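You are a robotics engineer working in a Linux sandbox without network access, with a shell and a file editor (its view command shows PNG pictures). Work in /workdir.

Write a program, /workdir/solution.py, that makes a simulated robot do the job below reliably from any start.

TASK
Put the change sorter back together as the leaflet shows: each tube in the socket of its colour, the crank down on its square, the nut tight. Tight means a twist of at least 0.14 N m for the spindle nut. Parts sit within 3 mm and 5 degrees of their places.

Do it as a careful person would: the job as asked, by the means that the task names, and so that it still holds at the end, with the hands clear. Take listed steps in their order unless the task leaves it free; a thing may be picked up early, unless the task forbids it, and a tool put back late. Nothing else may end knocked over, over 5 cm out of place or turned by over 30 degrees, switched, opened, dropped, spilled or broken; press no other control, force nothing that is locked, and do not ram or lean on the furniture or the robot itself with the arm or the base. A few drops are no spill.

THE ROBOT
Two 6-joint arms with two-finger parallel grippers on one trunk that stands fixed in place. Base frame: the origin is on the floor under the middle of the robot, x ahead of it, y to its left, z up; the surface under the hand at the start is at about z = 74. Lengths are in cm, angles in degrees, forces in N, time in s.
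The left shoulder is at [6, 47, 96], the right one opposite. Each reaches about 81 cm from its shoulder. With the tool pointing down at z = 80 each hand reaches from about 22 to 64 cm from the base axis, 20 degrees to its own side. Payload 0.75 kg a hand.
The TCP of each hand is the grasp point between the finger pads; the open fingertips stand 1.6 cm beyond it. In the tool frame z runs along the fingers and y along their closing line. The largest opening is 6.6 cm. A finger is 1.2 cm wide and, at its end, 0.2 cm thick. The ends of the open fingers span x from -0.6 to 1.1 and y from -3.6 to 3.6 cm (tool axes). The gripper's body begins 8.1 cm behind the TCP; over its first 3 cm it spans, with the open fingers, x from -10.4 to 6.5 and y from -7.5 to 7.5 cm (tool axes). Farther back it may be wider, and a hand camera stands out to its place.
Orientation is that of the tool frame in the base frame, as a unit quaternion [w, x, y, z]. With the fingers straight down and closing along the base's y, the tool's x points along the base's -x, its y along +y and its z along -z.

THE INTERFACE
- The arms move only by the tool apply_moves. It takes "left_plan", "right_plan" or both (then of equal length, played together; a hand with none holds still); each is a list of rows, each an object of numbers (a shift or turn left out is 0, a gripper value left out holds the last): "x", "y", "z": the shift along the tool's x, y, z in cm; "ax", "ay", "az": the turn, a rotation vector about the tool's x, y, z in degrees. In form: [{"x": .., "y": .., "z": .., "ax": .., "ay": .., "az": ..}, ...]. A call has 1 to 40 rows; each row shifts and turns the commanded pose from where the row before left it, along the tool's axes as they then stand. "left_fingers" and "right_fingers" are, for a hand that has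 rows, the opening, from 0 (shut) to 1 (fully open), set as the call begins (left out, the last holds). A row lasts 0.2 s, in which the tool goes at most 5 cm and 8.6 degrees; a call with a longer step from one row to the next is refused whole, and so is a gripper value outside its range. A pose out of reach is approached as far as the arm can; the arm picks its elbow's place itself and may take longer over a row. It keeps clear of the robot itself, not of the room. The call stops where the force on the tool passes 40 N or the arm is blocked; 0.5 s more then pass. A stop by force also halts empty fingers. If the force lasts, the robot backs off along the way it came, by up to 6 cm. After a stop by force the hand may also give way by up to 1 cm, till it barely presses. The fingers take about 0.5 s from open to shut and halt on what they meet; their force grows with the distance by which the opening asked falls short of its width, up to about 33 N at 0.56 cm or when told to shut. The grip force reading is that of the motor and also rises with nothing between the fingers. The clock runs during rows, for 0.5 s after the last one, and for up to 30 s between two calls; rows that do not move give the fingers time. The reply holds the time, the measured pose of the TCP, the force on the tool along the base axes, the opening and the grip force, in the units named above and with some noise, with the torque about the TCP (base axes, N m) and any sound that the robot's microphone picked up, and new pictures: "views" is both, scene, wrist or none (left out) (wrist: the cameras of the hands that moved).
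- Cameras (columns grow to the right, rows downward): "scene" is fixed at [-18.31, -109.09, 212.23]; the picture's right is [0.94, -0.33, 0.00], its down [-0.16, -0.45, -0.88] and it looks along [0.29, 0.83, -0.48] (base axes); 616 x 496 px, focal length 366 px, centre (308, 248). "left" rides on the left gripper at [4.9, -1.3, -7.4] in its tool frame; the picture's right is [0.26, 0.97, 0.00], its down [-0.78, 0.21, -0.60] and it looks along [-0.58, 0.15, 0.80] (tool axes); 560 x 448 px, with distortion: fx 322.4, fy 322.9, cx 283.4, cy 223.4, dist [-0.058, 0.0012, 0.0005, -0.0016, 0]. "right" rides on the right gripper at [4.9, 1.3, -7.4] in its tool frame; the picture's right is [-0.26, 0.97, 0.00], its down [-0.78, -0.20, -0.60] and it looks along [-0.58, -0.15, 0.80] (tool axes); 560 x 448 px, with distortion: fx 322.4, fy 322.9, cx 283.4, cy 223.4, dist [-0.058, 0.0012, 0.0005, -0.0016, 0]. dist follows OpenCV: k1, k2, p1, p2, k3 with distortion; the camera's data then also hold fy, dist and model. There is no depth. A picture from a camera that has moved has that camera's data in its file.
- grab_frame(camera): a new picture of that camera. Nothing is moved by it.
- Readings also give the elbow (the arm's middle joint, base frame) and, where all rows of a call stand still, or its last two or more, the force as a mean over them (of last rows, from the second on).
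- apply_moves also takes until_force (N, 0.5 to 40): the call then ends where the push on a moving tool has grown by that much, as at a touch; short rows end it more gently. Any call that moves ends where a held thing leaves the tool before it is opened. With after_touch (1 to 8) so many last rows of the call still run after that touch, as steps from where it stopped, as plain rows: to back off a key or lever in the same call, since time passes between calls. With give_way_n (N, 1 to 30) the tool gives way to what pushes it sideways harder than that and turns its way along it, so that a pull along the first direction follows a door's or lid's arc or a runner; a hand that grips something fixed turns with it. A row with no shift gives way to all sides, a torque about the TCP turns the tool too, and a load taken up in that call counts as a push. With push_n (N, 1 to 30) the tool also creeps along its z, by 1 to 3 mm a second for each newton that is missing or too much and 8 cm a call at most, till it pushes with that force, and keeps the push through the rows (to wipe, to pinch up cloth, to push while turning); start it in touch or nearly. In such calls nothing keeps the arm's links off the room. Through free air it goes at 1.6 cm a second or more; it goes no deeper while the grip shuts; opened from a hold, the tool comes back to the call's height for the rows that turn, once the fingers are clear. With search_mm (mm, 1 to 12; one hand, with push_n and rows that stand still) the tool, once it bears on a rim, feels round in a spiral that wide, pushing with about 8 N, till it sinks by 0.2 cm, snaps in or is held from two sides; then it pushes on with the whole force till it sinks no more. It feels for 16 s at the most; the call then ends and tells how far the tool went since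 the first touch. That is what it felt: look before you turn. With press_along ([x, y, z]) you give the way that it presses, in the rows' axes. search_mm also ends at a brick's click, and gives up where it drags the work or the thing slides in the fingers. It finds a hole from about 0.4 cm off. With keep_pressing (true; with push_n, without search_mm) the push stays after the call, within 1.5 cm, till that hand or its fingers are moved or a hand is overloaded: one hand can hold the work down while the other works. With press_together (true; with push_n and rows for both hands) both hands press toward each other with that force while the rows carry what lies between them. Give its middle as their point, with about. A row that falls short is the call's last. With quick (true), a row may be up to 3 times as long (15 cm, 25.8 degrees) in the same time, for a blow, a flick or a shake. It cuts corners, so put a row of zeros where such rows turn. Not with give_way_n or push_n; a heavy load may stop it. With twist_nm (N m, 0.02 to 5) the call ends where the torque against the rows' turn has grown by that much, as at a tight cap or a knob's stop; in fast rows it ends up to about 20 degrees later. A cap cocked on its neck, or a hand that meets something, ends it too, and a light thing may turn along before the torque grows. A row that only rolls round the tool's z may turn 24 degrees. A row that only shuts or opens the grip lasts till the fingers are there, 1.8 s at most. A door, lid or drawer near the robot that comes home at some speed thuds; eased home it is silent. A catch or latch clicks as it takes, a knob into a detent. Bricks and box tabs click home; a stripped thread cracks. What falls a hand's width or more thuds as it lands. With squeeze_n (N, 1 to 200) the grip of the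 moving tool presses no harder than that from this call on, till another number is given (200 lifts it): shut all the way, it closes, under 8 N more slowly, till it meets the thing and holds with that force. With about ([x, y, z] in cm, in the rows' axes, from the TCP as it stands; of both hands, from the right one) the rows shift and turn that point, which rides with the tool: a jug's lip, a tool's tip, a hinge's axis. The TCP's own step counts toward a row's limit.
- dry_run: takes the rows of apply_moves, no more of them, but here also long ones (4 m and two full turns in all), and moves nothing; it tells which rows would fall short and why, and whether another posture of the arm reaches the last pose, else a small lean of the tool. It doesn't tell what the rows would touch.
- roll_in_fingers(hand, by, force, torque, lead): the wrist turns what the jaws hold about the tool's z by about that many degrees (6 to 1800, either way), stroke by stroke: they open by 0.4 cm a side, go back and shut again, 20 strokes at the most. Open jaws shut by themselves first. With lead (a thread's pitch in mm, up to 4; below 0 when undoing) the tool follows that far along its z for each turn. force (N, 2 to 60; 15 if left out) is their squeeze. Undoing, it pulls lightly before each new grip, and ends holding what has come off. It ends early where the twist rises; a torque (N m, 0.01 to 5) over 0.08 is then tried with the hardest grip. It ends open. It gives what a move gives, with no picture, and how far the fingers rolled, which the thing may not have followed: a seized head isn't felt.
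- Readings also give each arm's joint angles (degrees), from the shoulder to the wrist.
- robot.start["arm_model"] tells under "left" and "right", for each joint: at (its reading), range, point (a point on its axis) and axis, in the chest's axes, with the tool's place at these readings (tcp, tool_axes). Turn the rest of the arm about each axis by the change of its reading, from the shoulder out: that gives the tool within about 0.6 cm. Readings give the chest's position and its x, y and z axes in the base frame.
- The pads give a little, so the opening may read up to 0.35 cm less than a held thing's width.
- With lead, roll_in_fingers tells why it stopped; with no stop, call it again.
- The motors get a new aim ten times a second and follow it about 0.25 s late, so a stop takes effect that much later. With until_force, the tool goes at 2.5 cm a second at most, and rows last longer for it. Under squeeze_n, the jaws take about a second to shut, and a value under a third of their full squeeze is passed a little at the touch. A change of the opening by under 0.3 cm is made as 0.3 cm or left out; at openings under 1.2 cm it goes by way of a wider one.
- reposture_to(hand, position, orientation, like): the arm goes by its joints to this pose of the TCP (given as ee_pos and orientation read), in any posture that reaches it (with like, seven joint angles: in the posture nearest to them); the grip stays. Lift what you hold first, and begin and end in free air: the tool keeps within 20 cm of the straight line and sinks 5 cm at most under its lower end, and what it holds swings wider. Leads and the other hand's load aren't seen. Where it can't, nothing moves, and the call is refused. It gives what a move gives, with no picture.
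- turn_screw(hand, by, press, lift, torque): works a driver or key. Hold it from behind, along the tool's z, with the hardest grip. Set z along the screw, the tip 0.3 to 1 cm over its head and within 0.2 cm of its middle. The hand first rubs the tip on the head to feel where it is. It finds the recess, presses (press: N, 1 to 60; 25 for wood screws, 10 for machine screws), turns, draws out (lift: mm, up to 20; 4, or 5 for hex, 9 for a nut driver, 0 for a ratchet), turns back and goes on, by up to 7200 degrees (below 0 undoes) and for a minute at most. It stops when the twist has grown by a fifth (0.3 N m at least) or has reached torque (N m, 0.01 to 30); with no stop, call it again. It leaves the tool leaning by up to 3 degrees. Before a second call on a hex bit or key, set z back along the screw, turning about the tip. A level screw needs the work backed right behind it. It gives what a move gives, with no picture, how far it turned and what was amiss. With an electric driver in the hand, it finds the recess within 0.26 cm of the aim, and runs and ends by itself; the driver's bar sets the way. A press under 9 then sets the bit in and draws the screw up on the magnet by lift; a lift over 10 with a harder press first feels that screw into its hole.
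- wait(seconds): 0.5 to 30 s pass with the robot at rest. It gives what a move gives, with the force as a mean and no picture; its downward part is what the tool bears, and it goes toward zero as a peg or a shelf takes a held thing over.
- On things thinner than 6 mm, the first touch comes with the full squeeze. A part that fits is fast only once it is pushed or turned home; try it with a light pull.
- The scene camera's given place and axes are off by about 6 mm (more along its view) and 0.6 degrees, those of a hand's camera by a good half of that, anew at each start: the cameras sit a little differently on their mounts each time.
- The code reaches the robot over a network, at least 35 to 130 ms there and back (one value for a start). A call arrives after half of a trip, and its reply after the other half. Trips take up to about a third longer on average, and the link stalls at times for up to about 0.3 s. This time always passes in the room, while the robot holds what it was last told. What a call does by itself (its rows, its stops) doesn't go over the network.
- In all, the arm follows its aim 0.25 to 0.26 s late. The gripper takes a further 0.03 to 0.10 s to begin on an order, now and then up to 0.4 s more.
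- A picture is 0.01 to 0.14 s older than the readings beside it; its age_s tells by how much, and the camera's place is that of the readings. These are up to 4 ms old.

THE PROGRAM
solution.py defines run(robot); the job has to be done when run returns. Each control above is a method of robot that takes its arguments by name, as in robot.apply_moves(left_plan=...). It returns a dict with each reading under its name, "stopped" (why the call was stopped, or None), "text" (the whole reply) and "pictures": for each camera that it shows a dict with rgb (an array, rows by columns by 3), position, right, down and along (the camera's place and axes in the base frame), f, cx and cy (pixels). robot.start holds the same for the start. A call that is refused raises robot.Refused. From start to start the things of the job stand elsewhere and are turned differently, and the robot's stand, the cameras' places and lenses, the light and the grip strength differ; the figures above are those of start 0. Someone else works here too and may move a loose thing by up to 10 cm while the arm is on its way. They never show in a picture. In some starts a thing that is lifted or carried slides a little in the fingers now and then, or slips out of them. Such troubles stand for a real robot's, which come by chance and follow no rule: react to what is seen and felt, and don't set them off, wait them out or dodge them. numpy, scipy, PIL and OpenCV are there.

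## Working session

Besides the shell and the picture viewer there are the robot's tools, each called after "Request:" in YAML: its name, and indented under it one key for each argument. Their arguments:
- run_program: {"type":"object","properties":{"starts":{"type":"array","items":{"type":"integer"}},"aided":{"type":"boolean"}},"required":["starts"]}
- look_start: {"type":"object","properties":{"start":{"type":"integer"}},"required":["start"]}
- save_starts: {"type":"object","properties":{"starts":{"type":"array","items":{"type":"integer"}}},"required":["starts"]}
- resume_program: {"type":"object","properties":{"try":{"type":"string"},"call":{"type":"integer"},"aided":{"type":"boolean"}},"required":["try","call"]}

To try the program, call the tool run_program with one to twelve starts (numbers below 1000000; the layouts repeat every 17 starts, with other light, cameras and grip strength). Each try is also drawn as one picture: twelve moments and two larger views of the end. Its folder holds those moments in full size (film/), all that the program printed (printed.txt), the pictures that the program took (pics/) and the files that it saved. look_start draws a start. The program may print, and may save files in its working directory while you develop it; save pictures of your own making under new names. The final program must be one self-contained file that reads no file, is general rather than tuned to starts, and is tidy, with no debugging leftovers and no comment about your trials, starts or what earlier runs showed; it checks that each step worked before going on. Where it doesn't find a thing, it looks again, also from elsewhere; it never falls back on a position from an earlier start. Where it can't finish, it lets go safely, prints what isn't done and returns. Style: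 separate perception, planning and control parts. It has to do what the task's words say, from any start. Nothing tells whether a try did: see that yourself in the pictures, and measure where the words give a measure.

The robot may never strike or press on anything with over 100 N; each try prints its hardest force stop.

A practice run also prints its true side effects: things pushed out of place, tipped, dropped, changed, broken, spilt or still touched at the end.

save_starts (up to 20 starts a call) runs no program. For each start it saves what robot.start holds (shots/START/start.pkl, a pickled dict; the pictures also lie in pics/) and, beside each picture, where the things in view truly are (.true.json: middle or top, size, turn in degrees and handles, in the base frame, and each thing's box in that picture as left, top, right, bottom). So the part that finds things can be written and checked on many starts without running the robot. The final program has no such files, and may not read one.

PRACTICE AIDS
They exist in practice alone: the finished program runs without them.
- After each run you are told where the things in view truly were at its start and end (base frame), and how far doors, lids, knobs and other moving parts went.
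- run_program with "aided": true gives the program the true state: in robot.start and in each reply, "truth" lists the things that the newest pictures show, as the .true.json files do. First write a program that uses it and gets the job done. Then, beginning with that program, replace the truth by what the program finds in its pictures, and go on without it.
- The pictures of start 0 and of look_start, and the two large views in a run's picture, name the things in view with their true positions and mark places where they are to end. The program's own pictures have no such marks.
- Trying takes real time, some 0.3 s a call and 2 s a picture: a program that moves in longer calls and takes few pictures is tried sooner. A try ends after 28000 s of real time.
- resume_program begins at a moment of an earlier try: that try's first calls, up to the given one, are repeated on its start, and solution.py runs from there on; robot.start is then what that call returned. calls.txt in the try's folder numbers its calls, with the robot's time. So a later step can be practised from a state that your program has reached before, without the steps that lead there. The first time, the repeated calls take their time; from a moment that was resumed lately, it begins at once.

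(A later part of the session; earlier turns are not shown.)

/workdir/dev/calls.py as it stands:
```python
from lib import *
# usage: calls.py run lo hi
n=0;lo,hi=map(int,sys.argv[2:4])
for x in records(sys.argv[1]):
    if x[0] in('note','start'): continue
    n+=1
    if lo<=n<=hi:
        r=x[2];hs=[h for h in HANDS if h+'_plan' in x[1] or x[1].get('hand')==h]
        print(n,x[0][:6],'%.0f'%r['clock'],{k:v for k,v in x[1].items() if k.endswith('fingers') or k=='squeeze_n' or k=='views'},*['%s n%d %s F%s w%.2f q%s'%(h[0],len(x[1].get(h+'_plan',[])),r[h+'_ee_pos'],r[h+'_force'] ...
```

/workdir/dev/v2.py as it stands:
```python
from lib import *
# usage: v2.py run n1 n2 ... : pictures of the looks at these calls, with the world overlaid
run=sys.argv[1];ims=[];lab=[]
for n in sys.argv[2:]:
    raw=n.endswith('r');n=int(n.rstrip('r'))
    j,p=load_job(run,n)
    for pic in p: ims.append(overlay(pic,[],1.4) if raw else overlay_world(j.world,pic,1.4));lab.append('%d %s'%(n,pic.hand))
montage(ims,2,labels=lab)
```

```bash
cd /workdir/dev && python3 calls.py 035_start54 183 224 | cut -c1-130 | grep -v views; python3 v2.py 035_start54 198 224 && cp ../v/a.png ../v/b.png && python3 v2.py 035_start70 393 393r 406 582
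```

```text
184 apply_ 433 {} r n3 [55.7, 1.81, 97.28] F[-2.6, -2.6, -1.5] w0.50 q[ 51.  44.  56. -44.  35.  51.]  []
185 apply_ 436 {} r n9 [55.79, 1.82, 96.08] F[1.7, 1.5, -0.7] w0.50 q[ 51.  45.  57. -46.  34.  52.]  []
187 apply_ 438 {} r n3 [55.83, 1.77, 96.74] F[0.8, 1.5, -1.1] w0.50 q[ 51.  44.  56. -45.  35.  52.]  []
189 apply_ 441 {} r n4 [56.67, 1.98, 96.48] F[-1.5, -1.6, -2.2] w0.50 q[ 50.  49.  46. -35.  42.  40.]  []
190 apply_ 442 {} r n3 [56.56, 2.06, 96.46] F[-4.5, -3.9, -1.5] w0.50 q[ 50.  49.  46. -34.  42.  40.]  []
191 apply_ 445 {} r n9 [56.69, 2.04, 96.08] F[-0.8, -2.1, 1.5] w0.50 q[ 50.  49.  47. -36.  41.  42.]  []
193 apply_ 448 {} r n3 [56.73, 2.07, 96.47] F[-0.5, -1.9, -2.7] w0.50 q[ 50.  49.  47. -35.  42.  41.]  []
195 apply_ 450 {} r n3 [56.55, 2.07, 96.43] F[-5.3, -6.4, -2.9] w0.50 q[ 50.  50.  43. -32.  46.  38.]  []
196 apply_ 451 {} r n3 [56.58, 2.11, 96.32] F[-3.3, -4.2, -1.9] w0.50 q[ 50.  50.  44. -32.  45.  38.]  []
197 apply_ 454 {} r n9 [56.75, 2.17, 95.98] F[4.2, 5.2, 4.4] w0.50 q[ 50.  50.  44. -33.  44.  39.]  []
199 apply_ 456 {} r n3 [56.81, 2.24, 96.66] F[0.2, -1.0, -0.6] w0.48 q[ 50.  50.  43. -32.  44.  39.]  []
201 apply_ 459 {} r n3 [56.4, 2.26, 96.31] F[-4.4, -5.9, -2.8] w0.48 q[ 50.  50.  42. -30.  46.  35.]  []
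202 apply_ 461 {} r n9 [56.51, 2.33, 96.01] F[4.5, 4.1, 4.4] w0.48 q[ 50.  50.  43. -31.  45.  37.]  []
204 apply_ 464 {} r n3 [56.62, 2.43, 96.59] F[3.1, 4.5, -0.9] w0.46 q[ 50.  50.  43. -31.  45.  36.]  []
206 apply_ 466 {} r n3 [56.53, 2.17, 96.23] F[-2.5, -3.0, -2.2] w0.46 q[ 49.  49.  44. -27.  44.  31.]  []
207 apply_ 469 {} r n9 [56.65, 2.25, 95.95] F[5.4, 6.0, 5.9] w0.46 q[ 49.  49.  45. -28.  43.  32.]  []
209 apply_ 471 {} r n3 [56.64, 2.22, 96.29] F[-4.4, -4.7, -3.1] w0.45 q[ 49.  49.  44. -27.  43.  31.]  []
211 apply_ 474 {} r n3 [56.1, 2.14, 96.42] F[-5.3, -6.5, -3.3] w0.45 q[ 51.  50.  41. -31.  49.  36.]  []
212 apply_ 476 {} r n9 [56.33, 2.23, 96.02] F[1.5, 1.9, 4.2] w0.45 q[ 50.  51.  42. -31.  47.  37.]  []
214 apply_ 479 {} r n3 [56.24, 2.26, 96.24] F[-3.5, -3.9, -3.5] w0.43 q[ 50.  51.  41. -30.  48.  36.]  []
216 apply_ 481 {} r n3 [56.37, 1.69, 96.52] F[0.9, 1.4, -1.3] w0.43 q[ 50.  51.  39. -30.  51.  36.]  []
217 apply_ 484 {} r n9 [56.48, 1.76, 96.02] F[5.5, 6.7, 5.0] w0.45 q[ 50.  51.  40. -31.  50.  38.]  []
219 apply_ 486 {} r n3 [56.51, 1.81, 96.44] F[-1.8, -1.0, -2.3] w0.42 q[ 50.  51.  39. -31.  50.  37.]  []
221 apply_ 489 {} r n3 [56.08, 1.8, 96.27] F[-4.2, -5.3, -2.5] w0.42 q[ 50.  51.  39. -29.  52.  35.]  []
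222 apply_ 490 {} r n3 [56.19, 1.79, 96.57] F[0.4, 2.4, -0.7] w0.42 q[ 50.  51.  38. -29.  52.  35.]  []
223 apply_ 492 {} r n9 [56.07, 1.71, 94.92] F[2.6, 2.1, -2.3] w0.42 q[ 50.  52.  40. -29.  50.  36.]  []
```

View /workdir/v/b.png

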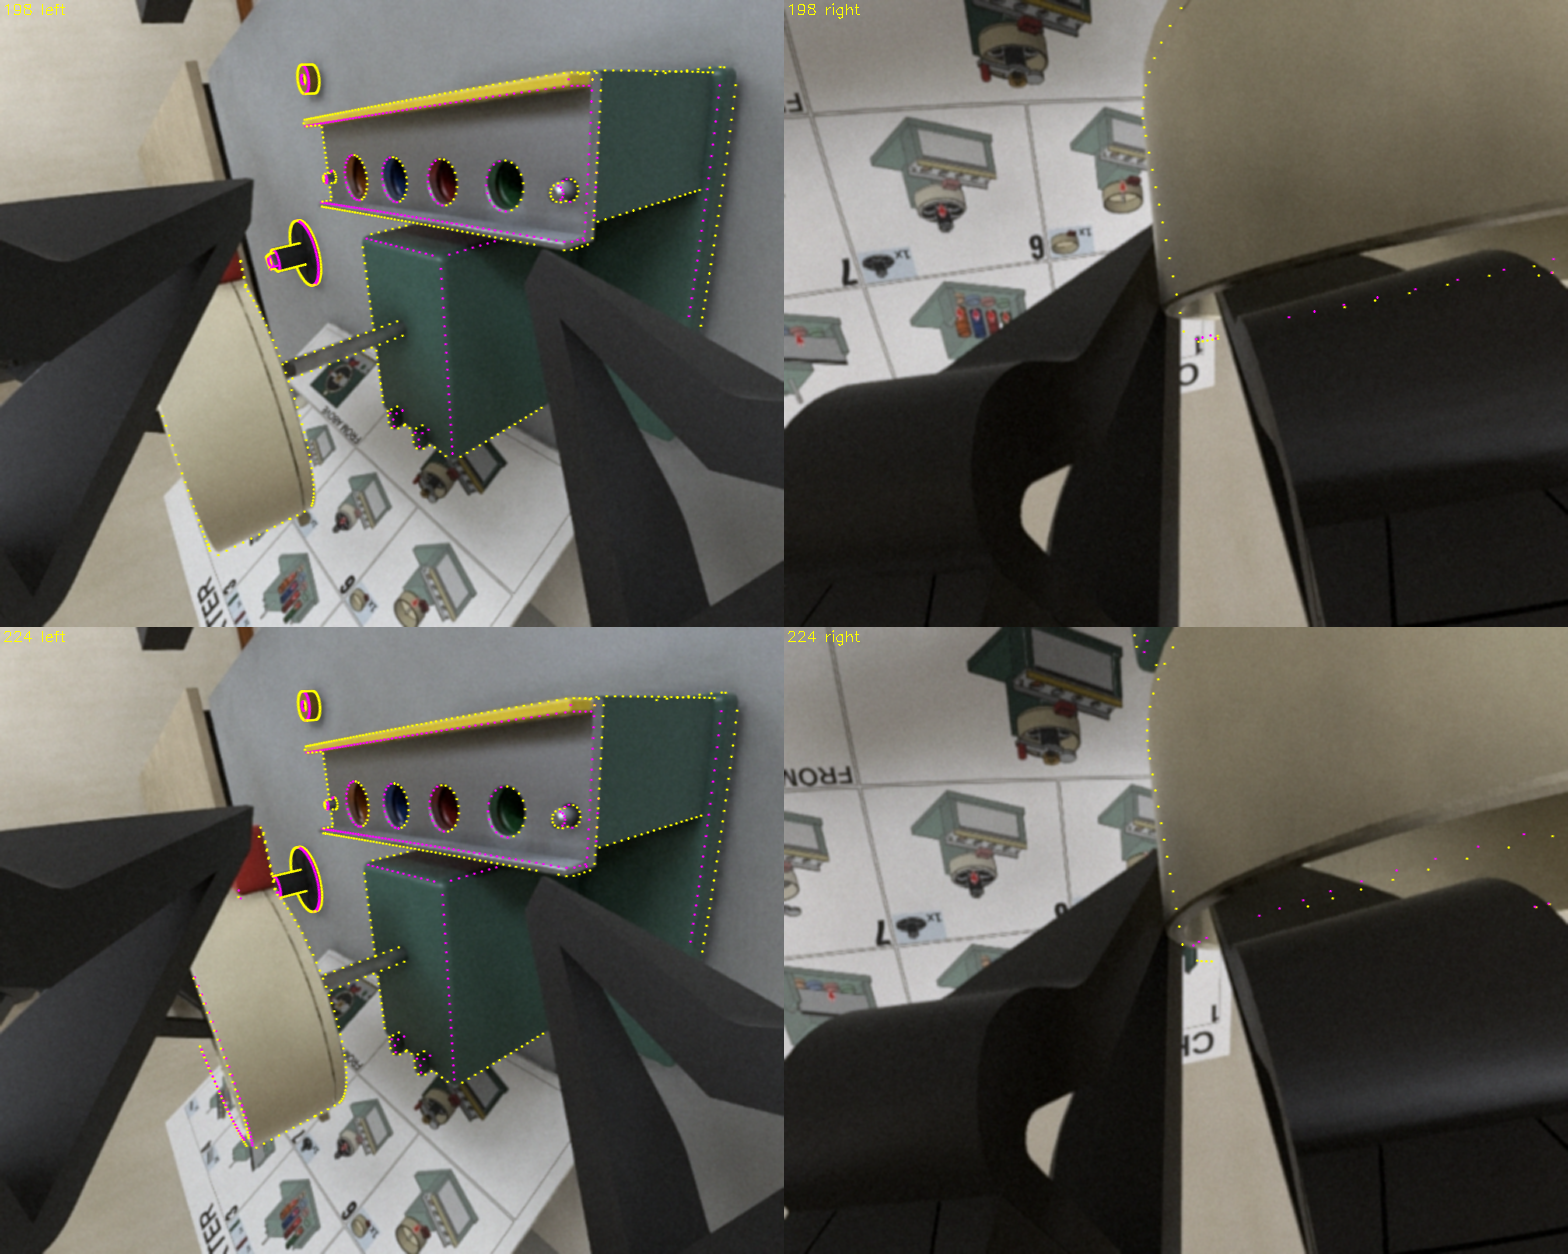

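View /workdir/v/a.png

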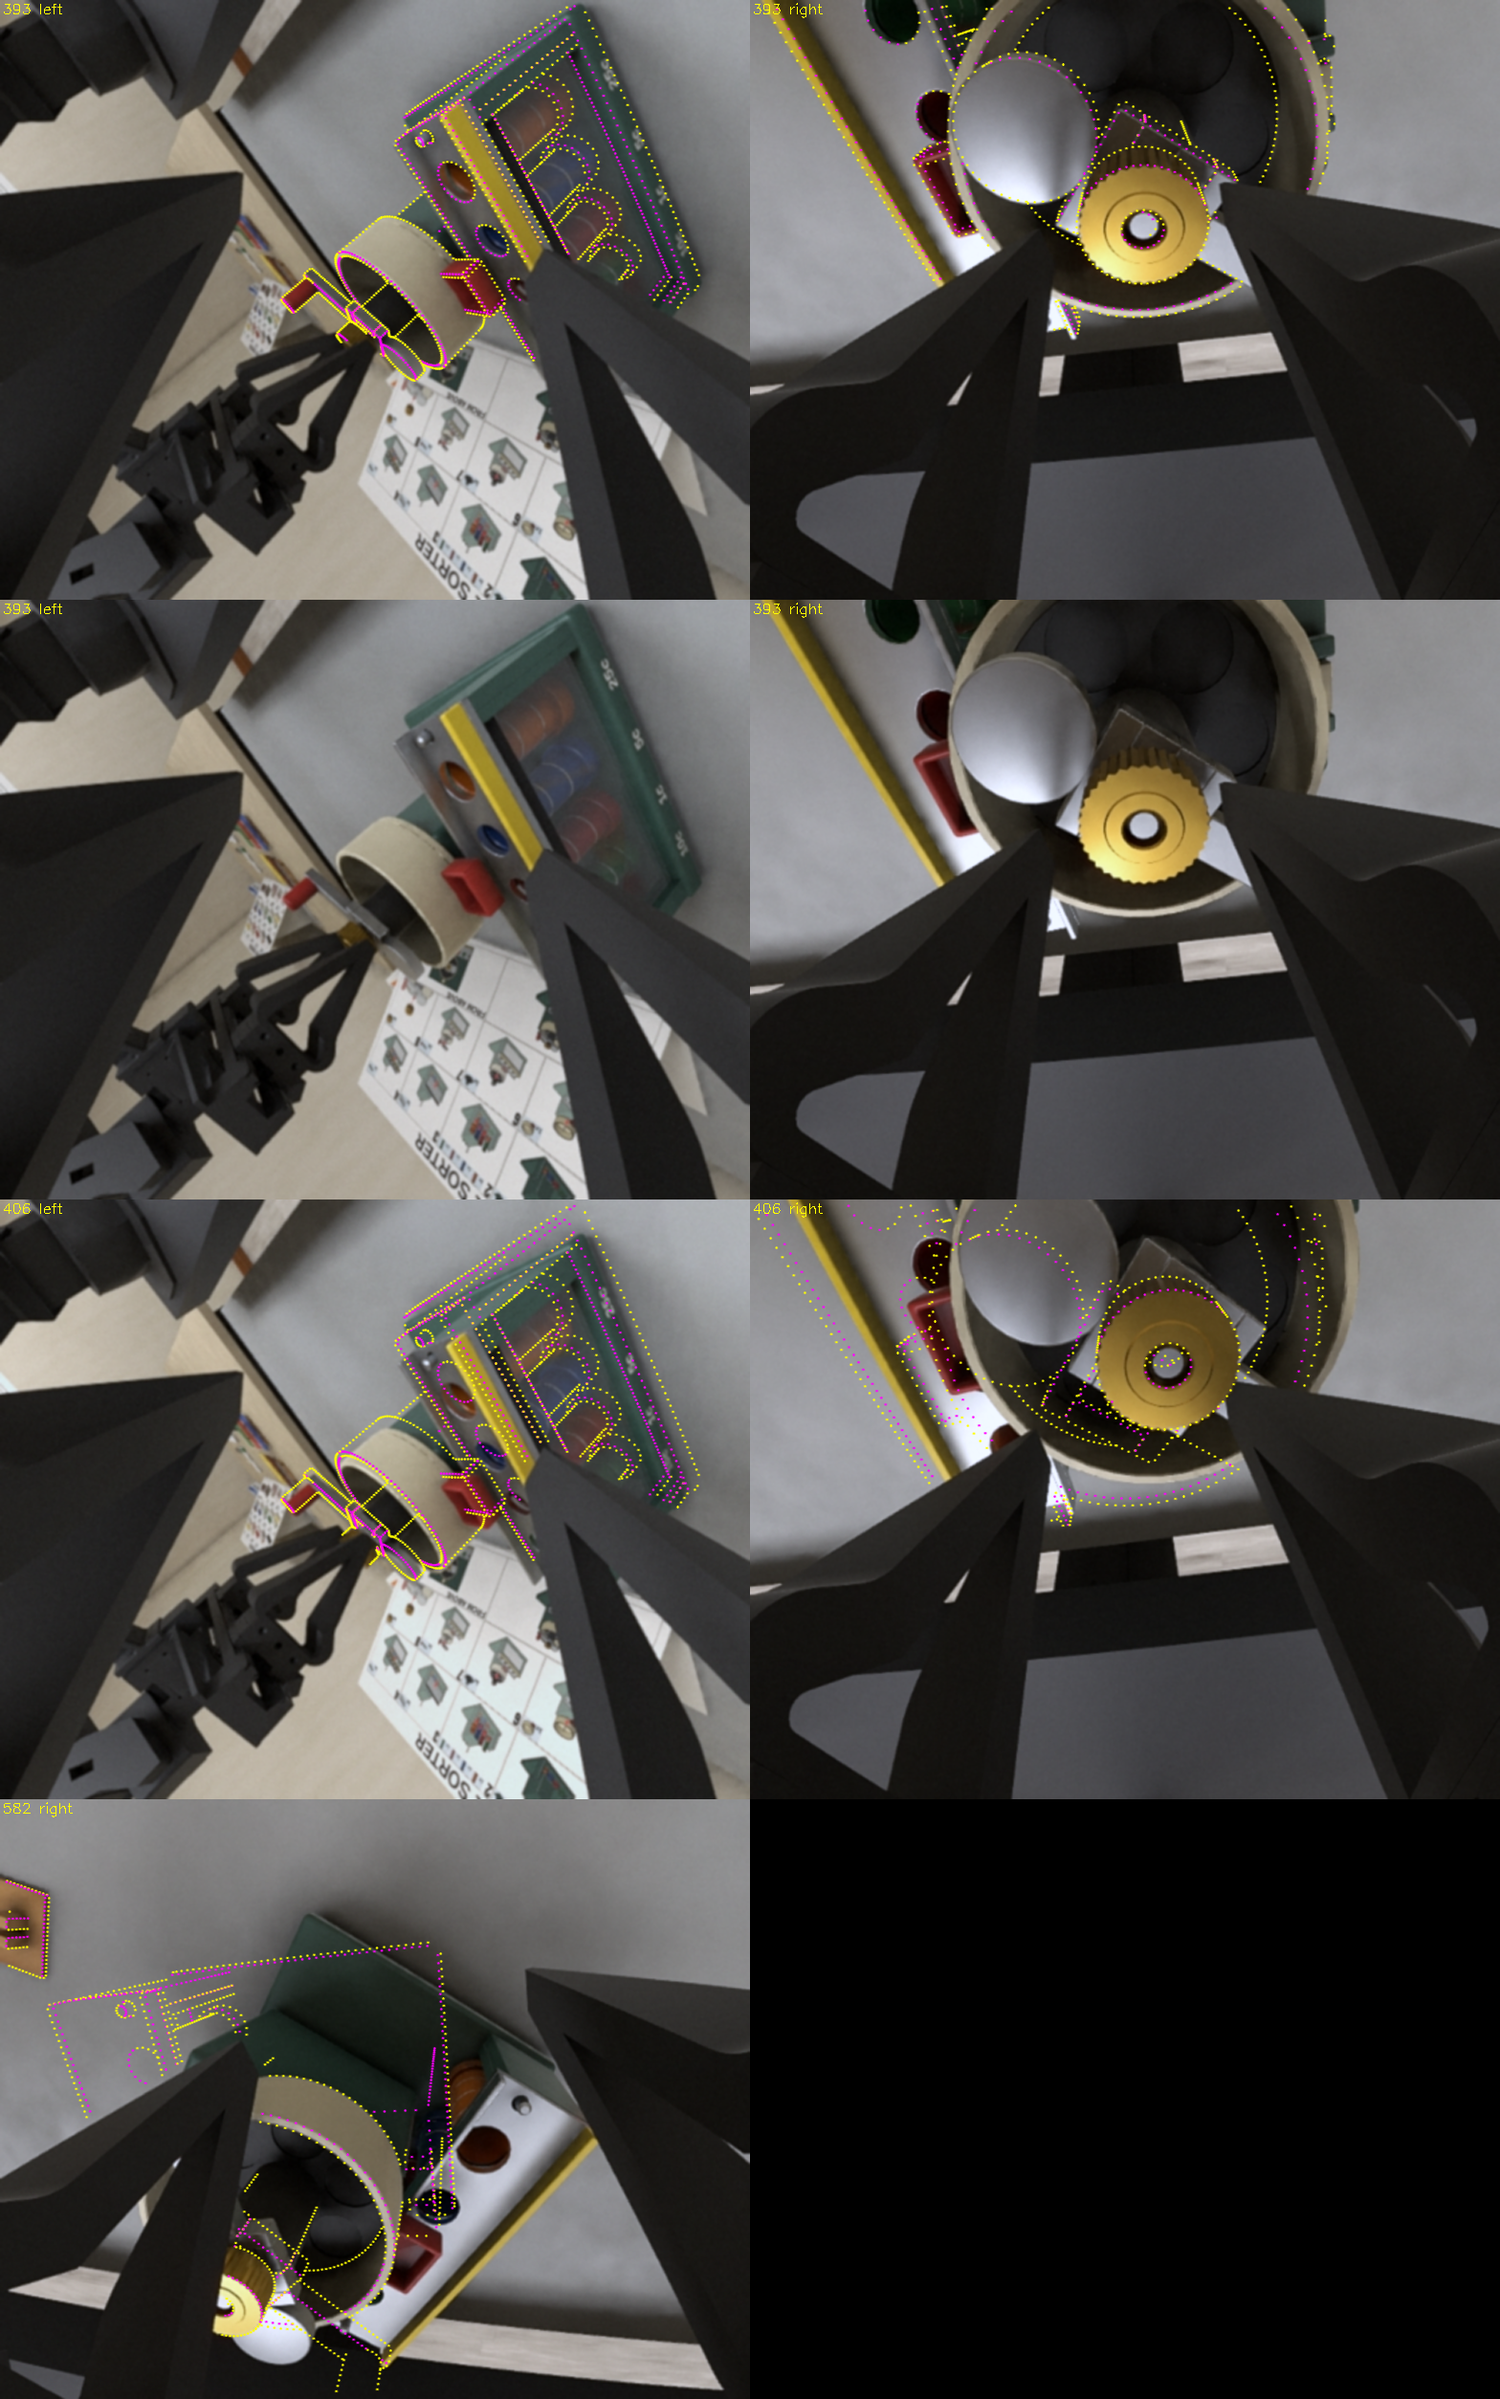

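```bash
cd /workdir && wc -l src/* && cat src/a_geometry.py src/b_parts.py
```

```text
   223 src/a_geometry.py
   159 src/b_parts.py
   167 src/c_robot.py
   242 src/d_perception.py
   337 src/d_world.py
   286 src/e_planning.py
   119 src/f_control.py
   184 src/g_workbench.py
   195 src/h_delivery.py
   135 src/i_tightening.py
   221 src/j_assembly.py
  2268 total
"""Puts the change sorter together: tubes, shield, rail, bowl, disc, crank, nut.

Lengths are in cm and angles in degrees. A pose is a 4 x 4 matrix; a twist is a
shift followed by a rotation vector in radians.
"""
from collections import namedtuple
from itertools import permutations, product

import cv2
import numpy as np
from scipy.spatial.transform import Rotation


# =============================================================================
# Geometry
# =============================================================================

def turn(axis, degrees):
    """Pose, or array of poses, turned about a coordinate axis."""
    angle = np.radians(degrees)
    i, j = {'x': (1, 2), 'y': (2, 0), 'z': (0, 1)}[axis]
    pose = np.tile(np.eye(4), np.shape(angle) + (1, 1))
    pose[..., i, i] = pose[..., j, j] = np.cos(angle)
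    pose[..., j, i] = np.sin(angle)
    pose[..., i, j] = -np.sin(angle)
    return pose


def shift(x=0.0, y=0.0, z=0.0):
    """Pose, or array of poses, shifted along the coordinate axes."""
    offset = np.stack(np.broadcast_arrays(x, y, z), -1)
    pose = np.tile(np.eye(4), offset.shape[:-1] + (1, 1))
    pose[..., :3, 3] = offset
    return pose


DOWN = turn('y', 180)


def inverse(pose):
    return np.linalg.inv(pose)


def transform(pose, points):
    """Points (n x 3) carried by a pose, or by each of an array of poses."""
    return points @ np.swapaxes(pose[..., :3, :3], -1, -2) + pose[..., None, :3, 3]


def about(point, pose):
    """A turn, or array of turns, about this point in place of the origin."""
    return shift(*point) @ pose @ shift(*np.negative(point))


def twist_pose(twist):
    pose = shift(*twist[:3])
    pose[:3, :3] = cv2.Rodrigues(np.array(twist[3:], float))[0]
    return pose


def pose_twist(pose):
    return np.r_[pose[:3, 3], Rotation.from_matrix(pose[:3, :3]).as_rotvec()]


def adjoint(pose):
    """Matrix that takes a twist from the axes of a pose to those of its parent."""
    rotation = pose[:3, :3]
    matrix = np.zeros((6, 6))
    matrix[:3, :3] = matrix[3:, 3:] = rotation
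    matrix[:3, 3:] = np.cross(pose[:3, 3], rotation.T).T
    return matrix


def gap(first, second):
    """Distance and angle between two poses."""
    twist = pose_twist(inverse(first) @ second)
    return np.linalg.norm(twist[:3]), np.degrees(np.linalg.norm(twist[3:]))


def yaw_of(pose):
    return np.degrees(np.arctan2(pose[1, 0], pose[0, 0]))


def lean_of(pose):
    """Angle between the z axis of a pose and the vertical."""
    return np.degrees(np.arccos(np.clip(pose[..., 2, 2], -1, 1)))


def wrap(degrees, period=360):
    return (degrees + period / 2) % period - period / 2


def unit(vectors):
    return vectors / np.maximum(np.linalg.norm(vectors, axis=-1, keepdims=True), 1e-9)


Box = namedtuple('Box', 'x y z colour bevel', defaults=[0.03])
Ring = namedtuple('Ring', 'centre inner outer z colour bevel', defaults=[0.03])
Hole = namedtuple('Hole', 'centre radius z')
Outline = namedtuple('Outline', 'points tangents outward rim colours probes')


class Shape:
    """A rigid body made of boxes and upright rings, sampled along its edges."""

    def __init__(self, step, *pieces):
        self.step = step
        self.edges, self.walls, self.boxes, self.rings = [], [], [], []
        for piece in pieces:
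            {Box: self._add_box, Ring: self._add_ring, Hole: self._add_hole}[type(piece)](*piece)
        self.edges = np.vstack(self.edges)
        self.walls = np.vstack(self.walls or [np.zeros((0, 5))])
        self.boxes = np.reshape(self.boxes, (-1, 8))
        self.rings = np.reshape(self.rings, (-1, 7))
        points = self.edges[:, :3]
        self.low, self.high = points.min(0), points.max(0)
        self.centre, self.radius = (self.low + self.high) / 2, np.linalg.norm(self.high - self.low) / 2
        self.samples = points[np.unique(np.round(points / 1.3), axis=0, return_index=True)[1]]

    def _stations(self, low, high):
        count = max(1, round((high - low) / self.step))
        return low + (np.arange(count) + 0.5) / count * (high - low)

    def _add_edge(self, points, tangent, first_normal, second_normal, bevel, colour):
        vectors = np.broadcast_arrays(points, tangent, first_normal, second_normal)
        self.edges.append(np.hstack([*vectors, np.tile([bevel, colour], (len(points), 1))]))

    def _add_box(self, x, y, z, colour, bevel):
        limits, axes = np.sort([x, y, z], axis=1).astype(float), np.eye(3)
        self.boxes.append([*limits[:, 0], *limits[:, 1], bevel, colour])
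        for along, i, j in product(range(3), (0, 1), (0, 1)):
            u, v = (along + 1) % 3, (along + 2) % 3
            low, high = limits[along]
            if high - low >= 0.35:
                points = (self._stations(low + bevel, high - bevel)[:, None] * axes[along]
                          + limits[u, i] * axes[u] + limits[v, j] * axes[v])
                self._add_edge(points, axes[along], (2 * i - 1) * axes[u], (2 * j - 1) * axes[v],
                               bevel, colour)

    def _add_circle(self, centre, radius, z, up, outward, bevel, colour):
        count = max(14, round(2 * np.pi * radius / self.step))
        radial = turn('z', np.arange(count) * 360 / count)[:, :3, 0]
        self._add_edge(np.r_[centre, z] + radius * radial, np.cross([0, 0, 1], radial),
                       [0, 0, up], outward * radial, bevel, colour)

    def _add_ring(self, centre, inner, outer, z, colour, bevel):
        self.rings.append([*centre, *z, inner, outer, bevel])
        for level, up in zip(z, (-1, 1)):
            self._add_circle(centre, outer, level, up, 1, bevel, colour)
            if inner > 0:
                self._add_circle(centre, inner, level, up, -1, 0, ANY)
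        levels = self._stations(z[0] + bevel, z[1] - bevel)
        self.walls.append([[*centre, level, outer, colour] for level in levels])

    def _add_hole(self, centre, radius, z):
        self._add_circle(centre, radius, z, 1, -1, 0, ANY)

    def outline(self, eye):
        """Edge points that face the eye; rim marks those on a silhouette."""
        points, tangents, first, second, bevel, colours = np.split(self.edges, [3, 6, 9, 12, 13], 1)
        sight = unit(eye - points)
        faces = np.stack([(first * sight).sum(1) > 0, (second * sight).sum(1) > 0])
        rim, facing = faces[0] != faces[1], faces.any(0)
        middle = unit(first + second)
        outward = unit(np.cross(tangents, sight))
        outward *= np.sign((outward * middle).sum(1, keepdims=True))
        points = points + bevel * (np.where(rim[:, None], outward, middle) - first - second)
        probes = points + (0.04 + 0.3 * bevel) * middle
        groups = [[column[facing] for column in (points, tangents, outward, rim, colours[:, 0], probes)]]

        offset = eye[:2] - self.walls[:, :2]
        ratio = self.walls[:, 3] / np.maximum(np.linalg.norm(offset, axis=1), 1e-6)
        walls, offset, ratio = self.walls[ratio < 0.83], offset[ratio < 0.83], ratio[ratio < 0.83]
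        for side in (-1, 1):
            angle = np.arctan2(offset[:, 1], offset[:, 0]) + side * np.arccos(ratio)
            outward = np.c_[np.cos(angle), np.sin(angle), 0 * angle]
            points = walls[:, :3] + walls[:, 3:4] * outward
            groups.append([points, np.tile([0, 0, 1.0], (len(walls), 1)), outward,
                           np.ones(len(walls), bool), walls[:, 4], points + 0.04 * outward])
        return Outline(*map(np.concatenate, zip(*groups)))

    def hides(self, points, eye):
        """Which of the points this body hides from the eye."""
        ray = eye - points
        ray[np.abs(ray) < 1e-9] = 1e-9
        hidden = np.zeros(len(points), bool)
        for box in self.boxes[self.boxes[:, 7] != GLASS]:
            inset = 0.3 * box[6]
            low, high = (box[:3] + inset - points) / ray, (box[3:6] - inset - points) / ray
            hidden |= (np.maximum(np.minimum(low, high).max(1), 0)
                       < np.minimum(np.maximum(low, high).min(1), 1))
        a = (ray[:, :2] ** 2).sum(1)
        for x, y, bottom, top, inner, outer, bevel in self.rings:
            offset = points[:, :2] - [x, y]
            b, c = (offset * ray[:, :2]).sum(1), (offset ** 2).sum(1)
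            root = np.sqrt(np.maximum(b * b - a * (c - outer ** 2), 0))
            low = (bottom + 0.3 * bevel - points[:, 2]) / ray[:, 2]
            high = (top - 0.3 * bevel - points[:, 2]) / ray[:, 2]
            enter = np.maximum(np.maximum(np.minimum(low, high), (-b - root) / a), 0)
            leave = np.minimum(np.minimum(np.maximum(low, high), (-b + root) / a), 1)
            widest = np.maximum(a * enter ** 2 + 2 * b * enter, a * leave ** 2 + 2 * b * leave) + c
            hidden |= (enter < leave) & (widest > inner ** 2)
        return hidden

    def resting(self, angles):
        """Poses of the body on a floor at z = 0, rolled about x by each of the angles."""
        poses = turn('x', angles)
        return shift(z=-transform(poses, self.edges[:, :3])[..., 2].min(-1)) @ poses

    def distance(self, points):
        """Signed distance from each point to the body."""
        def outside(excess):
            return np.linalg.norm(np.maximum(excess, 0), axis=1) + np.minimum(excess.max(1), 0)

        nearest = np.full(len(points), np.inf)
        for box in self.boxes:
            nearest = np.minimum(nearest, outside(np.maximum(box[:3] - points, points - box[3:6])))
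        for x, y, bottom, top, inner, outer, _ in self.rings:
            radial = np.hypot(points[:, 0] - x, points[:, 1] - y)
            excess = np.c_[np.maximum(radial - outer, inner - radial if inner else -outer),
                           np.maximum(bottom - points[:, 2], points[:, 2] - top)]
            nearest = np.minimum(nearest, outside(excess))
        return nearest


# =============================================================================
# Models of the parts
# =============================================================================
# Each part's frame has its origin on the underside and z up. On the base, x runs
# along the row of sockets and -y is the front.

ANY, GLASS, TEAL, GREEN, RED, BLUE, ORANGE, YELLOW, CREAM, BLACK, BRASS, WOOD, STEEL = range(13)

FEET, PLATE_TOP, POST_TOP, TOWER_TOP, LUG_TOP = 0.22, 1.97, 9.74, 11.75, 12.44
SOCKET_Y, SOCKET_TOP, SLOT_Y = -5.31, 3.0, -7.905
SPINDLE, SPINDLE_TOP = (0, 1.73), 19.0
PIN_X, PIN_TOP = 8.41, 11.0
TUBE_HEIGHT, STAND_FLOOR, STRIP_LEVEL = 7.48, 0.4, 7.0
BOWL_FLOOR, HUB_TOP, SQUARE_TOP = 0.43, 4.57, 5.37
# Colour, place of the socket along the row, and radius of each tube.
TUBES = {'quarter tube': (ORANGE, 5.60, 1.455), 'dime tube': (GREEN, -5.60, 1.135),
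         'nickel tube': (BLUE, 1.71, 1.30), 'penny tube': (RED, -2.00, 1.19)}
ROUND = 15

# pose: the tool in the part's frame; width: of the part between the pads;
# opening: of the fingers on the way in; cost: how much it is to be avoided.
Grasp = namedtuple('Grasp', 'pose width opening cost')
# symmetry: the turn about z that leaves the part the same; key: a colour to seek it by, and
# where on the part, give or take, its middle lies; patch: how much of it shows, in square cm;
# swivel: how far it may turn about z as the fingers shut on it; falls: the turns about x at which it
# may lie after a fall.
Part = namedtuple('Part', 'shape symmetry key patch grasps swivel falls', defaults=[(), 0, ()])


def pinches(point, heading, width, opening, depth, cost=0.0, steepest=50):
    """Grasps that close across the heading and lean along it, with the point on the pads."""
    grasps = []
    for way, lean in product((0, 180), range(-steepest, steepest + 1, 5)):
        if abs(lean) > 20 or lean % 10 == 0:
            pose = (shift(*point) @ turn('z', heading + way) @ turn('y', -lean) @ DOWN
                    @ shift(-0.2 * depth, 0, -depth))
            grasps.append(Grasp(pose, width, opening, cost + (lean / 30) ** 2 + 0.3 * (lean < 0)))
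    return grasps


def base_part():
    pieces = [Box((-9.5, 9.5), (-9.0, 9.0), (FEET, PLATE_TOP), TEAL, 0.49),
              Box((-3.38, 3.38), (-2.6, 8.42), (1.37, TOWER_TOP), TEAL, 0.4),
              Ring(SPINDLE, 0, 0.39, (TOWER_TOP - 0.3, 18.87), STEEL, 0.25)]
    for colour, x, radius in TUBES.values():
        pieces.append(Ring((x, SOCKET_Y), radius + 0.07, radius + 0.36, (PLATE_TOP, SOCKET_TOP), colour, 0))
    for side in (-1, 1):
        post = (1.67, POST_TOP)
        pieces += [Box((side * 0.91, side * 1.5), (7.24, 8.32), (TOWER_TOP - 0.3, LUG_TOP), TEAL, 0.08),
                   Box((side * 7.73, side * 8.27), (-7.66, -4.21), post, TEAL),
                   Box((side * 7.73, side * 8.27), (-8.79, -8.15), post, TEAL),
                   Box((side * 8.27, side * 9.11), (-8.79, -4.21), post, TEAL),
                   Ring((side * PIN_X, SOCKET_Y + 0.02), 0, 0.305, (POST_TOP - 0.2, 10.87), STEEL, 0.2)]
    return Part(Shape(0.45, *pieces), 360, (TEAL, (0, 0.5, 4.5), 3.5), 380)


def tube_part(colour, radius):
    shape = Shape(0.25, Ring((0, 0), radius - 0.2, radius, (0, TUBE_HEIGHT), colour, 0.04))
    grasps = pinches((0, 0, TUBE_HEIGHT - 0.7), 0, 2 * radius, 2 * radius + 2.2, 0.8, steepest=70)
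    return Part(shape, ROUND, (colour, (0, 0, TUBE_HEIGHT / 2), 0.8), 14, grasps)


def stand_part():
    blocks = [Box((x * 4.71, x * 6.27), (y * 0.275, y * 1.03), (0.25, 2.15), WOOD)
              for x, y in product((-1, 1), repeat=2)]
    plate = Box((-7.5, 7.5), (-2.97, 2.97), (0, 0.35), WOOD)
    return Part(Shape(0.3, plate, *blocks), 180, (WOOD, (0, 0, 0.5), 1.5), 70)


def shield_part():
    shape = Shape(0.25, Box((-8.2, 8.2), (-0.19, 0.19), (6.42, 7.61), BLACK),
                  Box((-8.2, 8.2), (-0.19, 0.19), (0, 6.42), GLASS, 0))
    grasps = [grasp for x in (0, -2, 2, -4, 4, -5.5, 5.5)
              for grasp in pinches((x, 0, STRIP_LEVEL), 0, 0.4, 3.2, 0.5, (x / 4) ** 2, 70)]
    return Part(shape, 180, (BLACK, (0, 0, STRIP_LEVEL), 1.5), 14, grasps)


def rail_part():
    holes = [Hole((x, 0.83), radius - 0.205, 0.47) for _, x, radius in TUBES.values()]
    holes += [Hole((side * PIN_X, 0.83), 0.37, 0.47) for side in (-1, 1)]
    shape = Shape(0.3, Box((-9.1, 9.1), (-2.57, 2.57), (0, 0.47), STEEL),
                  Box((-9.1, 9.1), (-2.57, -2.21), (0.45, 1.6), YELLOW),
                  Box((-9.1, 9.1), (2.29, 2.57), (0.37, 1.29), STEEL), *holes)
    grasps = [grasp for x in (0, -2.5, 2.5, -5, 5)
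              for grasp in pinches((x, -2.39, 1.2), 0, 0.36, 2.2, 1.1, (x / 4) ** 2)]
    return Part(shape, 360, (YELLOW, (0, -2.39, 1.2), 1.5), 14, grasps)


def bowl_part():
    spout = [Box((-1.53, 1.53), (-7.44, -7.16), (0, 1.34), RED),
             Box((-1.43, 1.43), (-7.34, -5.0), (0, 0.3), RED, 0)]
    spout += [Box((side * 1.26, side * 1.53), (-7.44, -5.0), (0, 1.34), RED) for side in (-1, 1)]
    shape = Shape(0.3, Ring((0, 0), 4.915, 5.25, (0, 3.8), CREAM, 0.04),
                  Ring((0, 0), 0.476, 5.0, (0, BOWL_FLOOR), CREAM, 0),
                  Box((-0.79, 0.79), (5.0, 6.6), (0, 0.45), CREAM), *spout)
    grasps = [grasp for angle in range(0, 360, 15)
              for grasp in pinches(turn('z', angle)[:3, :3] @ [5.08, 0, 2.8], angle + 90, 0.34, 2.6, 0.6)]
    return Part(shape, 360, (CREAM, (0, 0, 2.2), 1.2), 95, grasps, 3)


def disc_part():
    shape = Shape(0.22, Ring((0, 0), 0, 4.6, (0, 0.41), BLACK),
                  Ring((0, 0), 0, 1.52, (0.2, HUB_TOP), BLACK),
                  Box((-0.9, 0.9), (-0.9, 0.9), (HUB_TOP - 0.2, SQUARE_TOP), STEEL),
                  Hole((0, 0), 0.47, SQUARE_TOP))
    grasps = [grasp for heading in range(0, 90, ROUND)
              for grasp in pinches((0, 0, 3.6), heading, 3.05, 5.2, 0.6, steepest=60)]
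    return Part(shape, 90, (BLACK, (0, 0, 0.8), 1.2), 60, grasps, 3)


def crank_part():
    frame = [box for side in (-1, 1)
             for box in (Box((side * 0.99, side * 1.6), (-1.6, 1.6), (0, 0.78), STEEL),
                         Box((-0.99, 0.99), (side * 0.99, side * 1.6), (0, 0.78), STEEL))]
    shape = Shape(0.2, Box((1.6, 6.42), (-0.59, 0.59), (0, 0.75), STEEL),
                  Ring((5.64, 0), 0, 0.69, (0.75, 3.12), RED, 0.08),
                  Ring((-3.1, 0), 0, 1.57, (0, 0.79), STEEL), *frame)
    # Those by the knob and by the plate's faces are for a crank that lies on its side.
    grasps = pinches((0, 0, 0.5), 0, 3.2, 5.0, 1.25) + pinches((5.64, 0, 2.1), 90, 1.38, 3.2, 1.0, 20, 70)
    grasps += [grasp._replace(pose=turn('x', side * 90) @ grasp.pose) for side in (-1, 1)
               for grasp in pinches((0, side * 0.39, 1.1), 0, 0.78, 2.8, 0.9, 20)]
    return Part(shape, 360, (RED, (5.64, 0, 2.0), 0.4), 3, grasps, falls=(90, -90, 111, -111))


def nut_part():
    shape = Shape(0.14, Ring((0, 0), 0.45, 1.4, (0.1, 1.3), BRASS))
    grasps = pinches((0, 0, 1.0), 0, 2.8, 4.6, 1.1, steepest=70)
    return Part(shape, ROUND, (BRASS, (0, 0, 0.9), 0.4), 7, grasps)


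PARTS = {'base': base_part(),
         **{name: tube_part(colour, radius) for name, (colour, _, radius) in TUBES.items()},
         'stand': stand_part(), 'shield': shield_part(), 'rail': rail_part(), 'bowl': bowl_part(),
         'disc': disc_part(), 'crank': crank_part(), 'nut': nut_part()}

# Where a part may catch on its way down. height: above its place; corners: where on its underside;
# tilt: how far its near side is dipped to find the way in; swing: how far it is turned to and fro.
Ledge = namedtuple('Ledge', 'height corners tilt swing', defaults=[[(0, 0)], 0, 0])
# host: what takes the part; pose: its place in the host's frame; turns: the turn about z between
# equal places; slide: the last stretch, which it may go by itself; thread: how far down it is screwed from there.
Seat = namedtuple('Seat', 'host pose turns ledges slide thread', defaults=[(), 0, 0])
DISC_LEVEL = TOWER_TOP + BOWL_FLOOR
THREAD_TOP, THREAD_LENGTH, THREAD_PITCH = 18.57, 0.76, 0.125
SQUARE, SHIELD_ENDS = list(product((-1, 1), repeat=2)), [(-8.2, 0), (8.2, 0)]
STAND_SEAT = Seat('stand', shift(z=STAND_FLOOR), 180, [Ledge(1.75, SHIELD_ENDS, 5)])
# In the leaflet's order.
SEATS = {
    **{name: Seat('base', shift(x, SOCKET_Y, PLATE_TOP), ROUND, [Ledge(SOCKET_TOP - PLATE_TOP, SQUARE, 6)])
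       for name, (_, x, _) in TUBES.items()},
    'shield': Seat('base', shift(0, SLOT_Y, PLATE_TOP), 180, [Ledge(POST_TOP - PLATE_TOP, SHIELD_ENDS, 5)], 1.0),
    'rail': Seat('base', shift(0, SOCKET_Y - 0.81, POST_TOP), 360,
                 [Ledge(PIN_TOP - POST_TOP, [(-PIN_X, 0.83), (PIN_X, 0.83)])]),
    'bowl': Seat('base', shift(*SPINDLE, TOWER_TOP), 360,
                 [Ledge(SPINDLE_TOP - TOWER_TOP), Ledge(LUG_TOP - TOWER_TOP, [(0, 6)], swing=2)]),
    'disc': Seat('base', shift(*SPINDLE, DISC_LEVEL), ROUND, [Ledge(SPINDLE_TOP - DISC_LEVEL)]),
    'crank': Seat('disc', shift(z=HUB_TOP), 90, [Ledge(SQUARE_TOP - HUB_TOP, SQUARE, -5)]),
    'nut': Seat('base', shift(*SPINDLE, THREAD_TOP), 5, [Ledge(SPINDLE_TOP - THREAD_TOP)], thread=THREAD_LENGTH),
}
```

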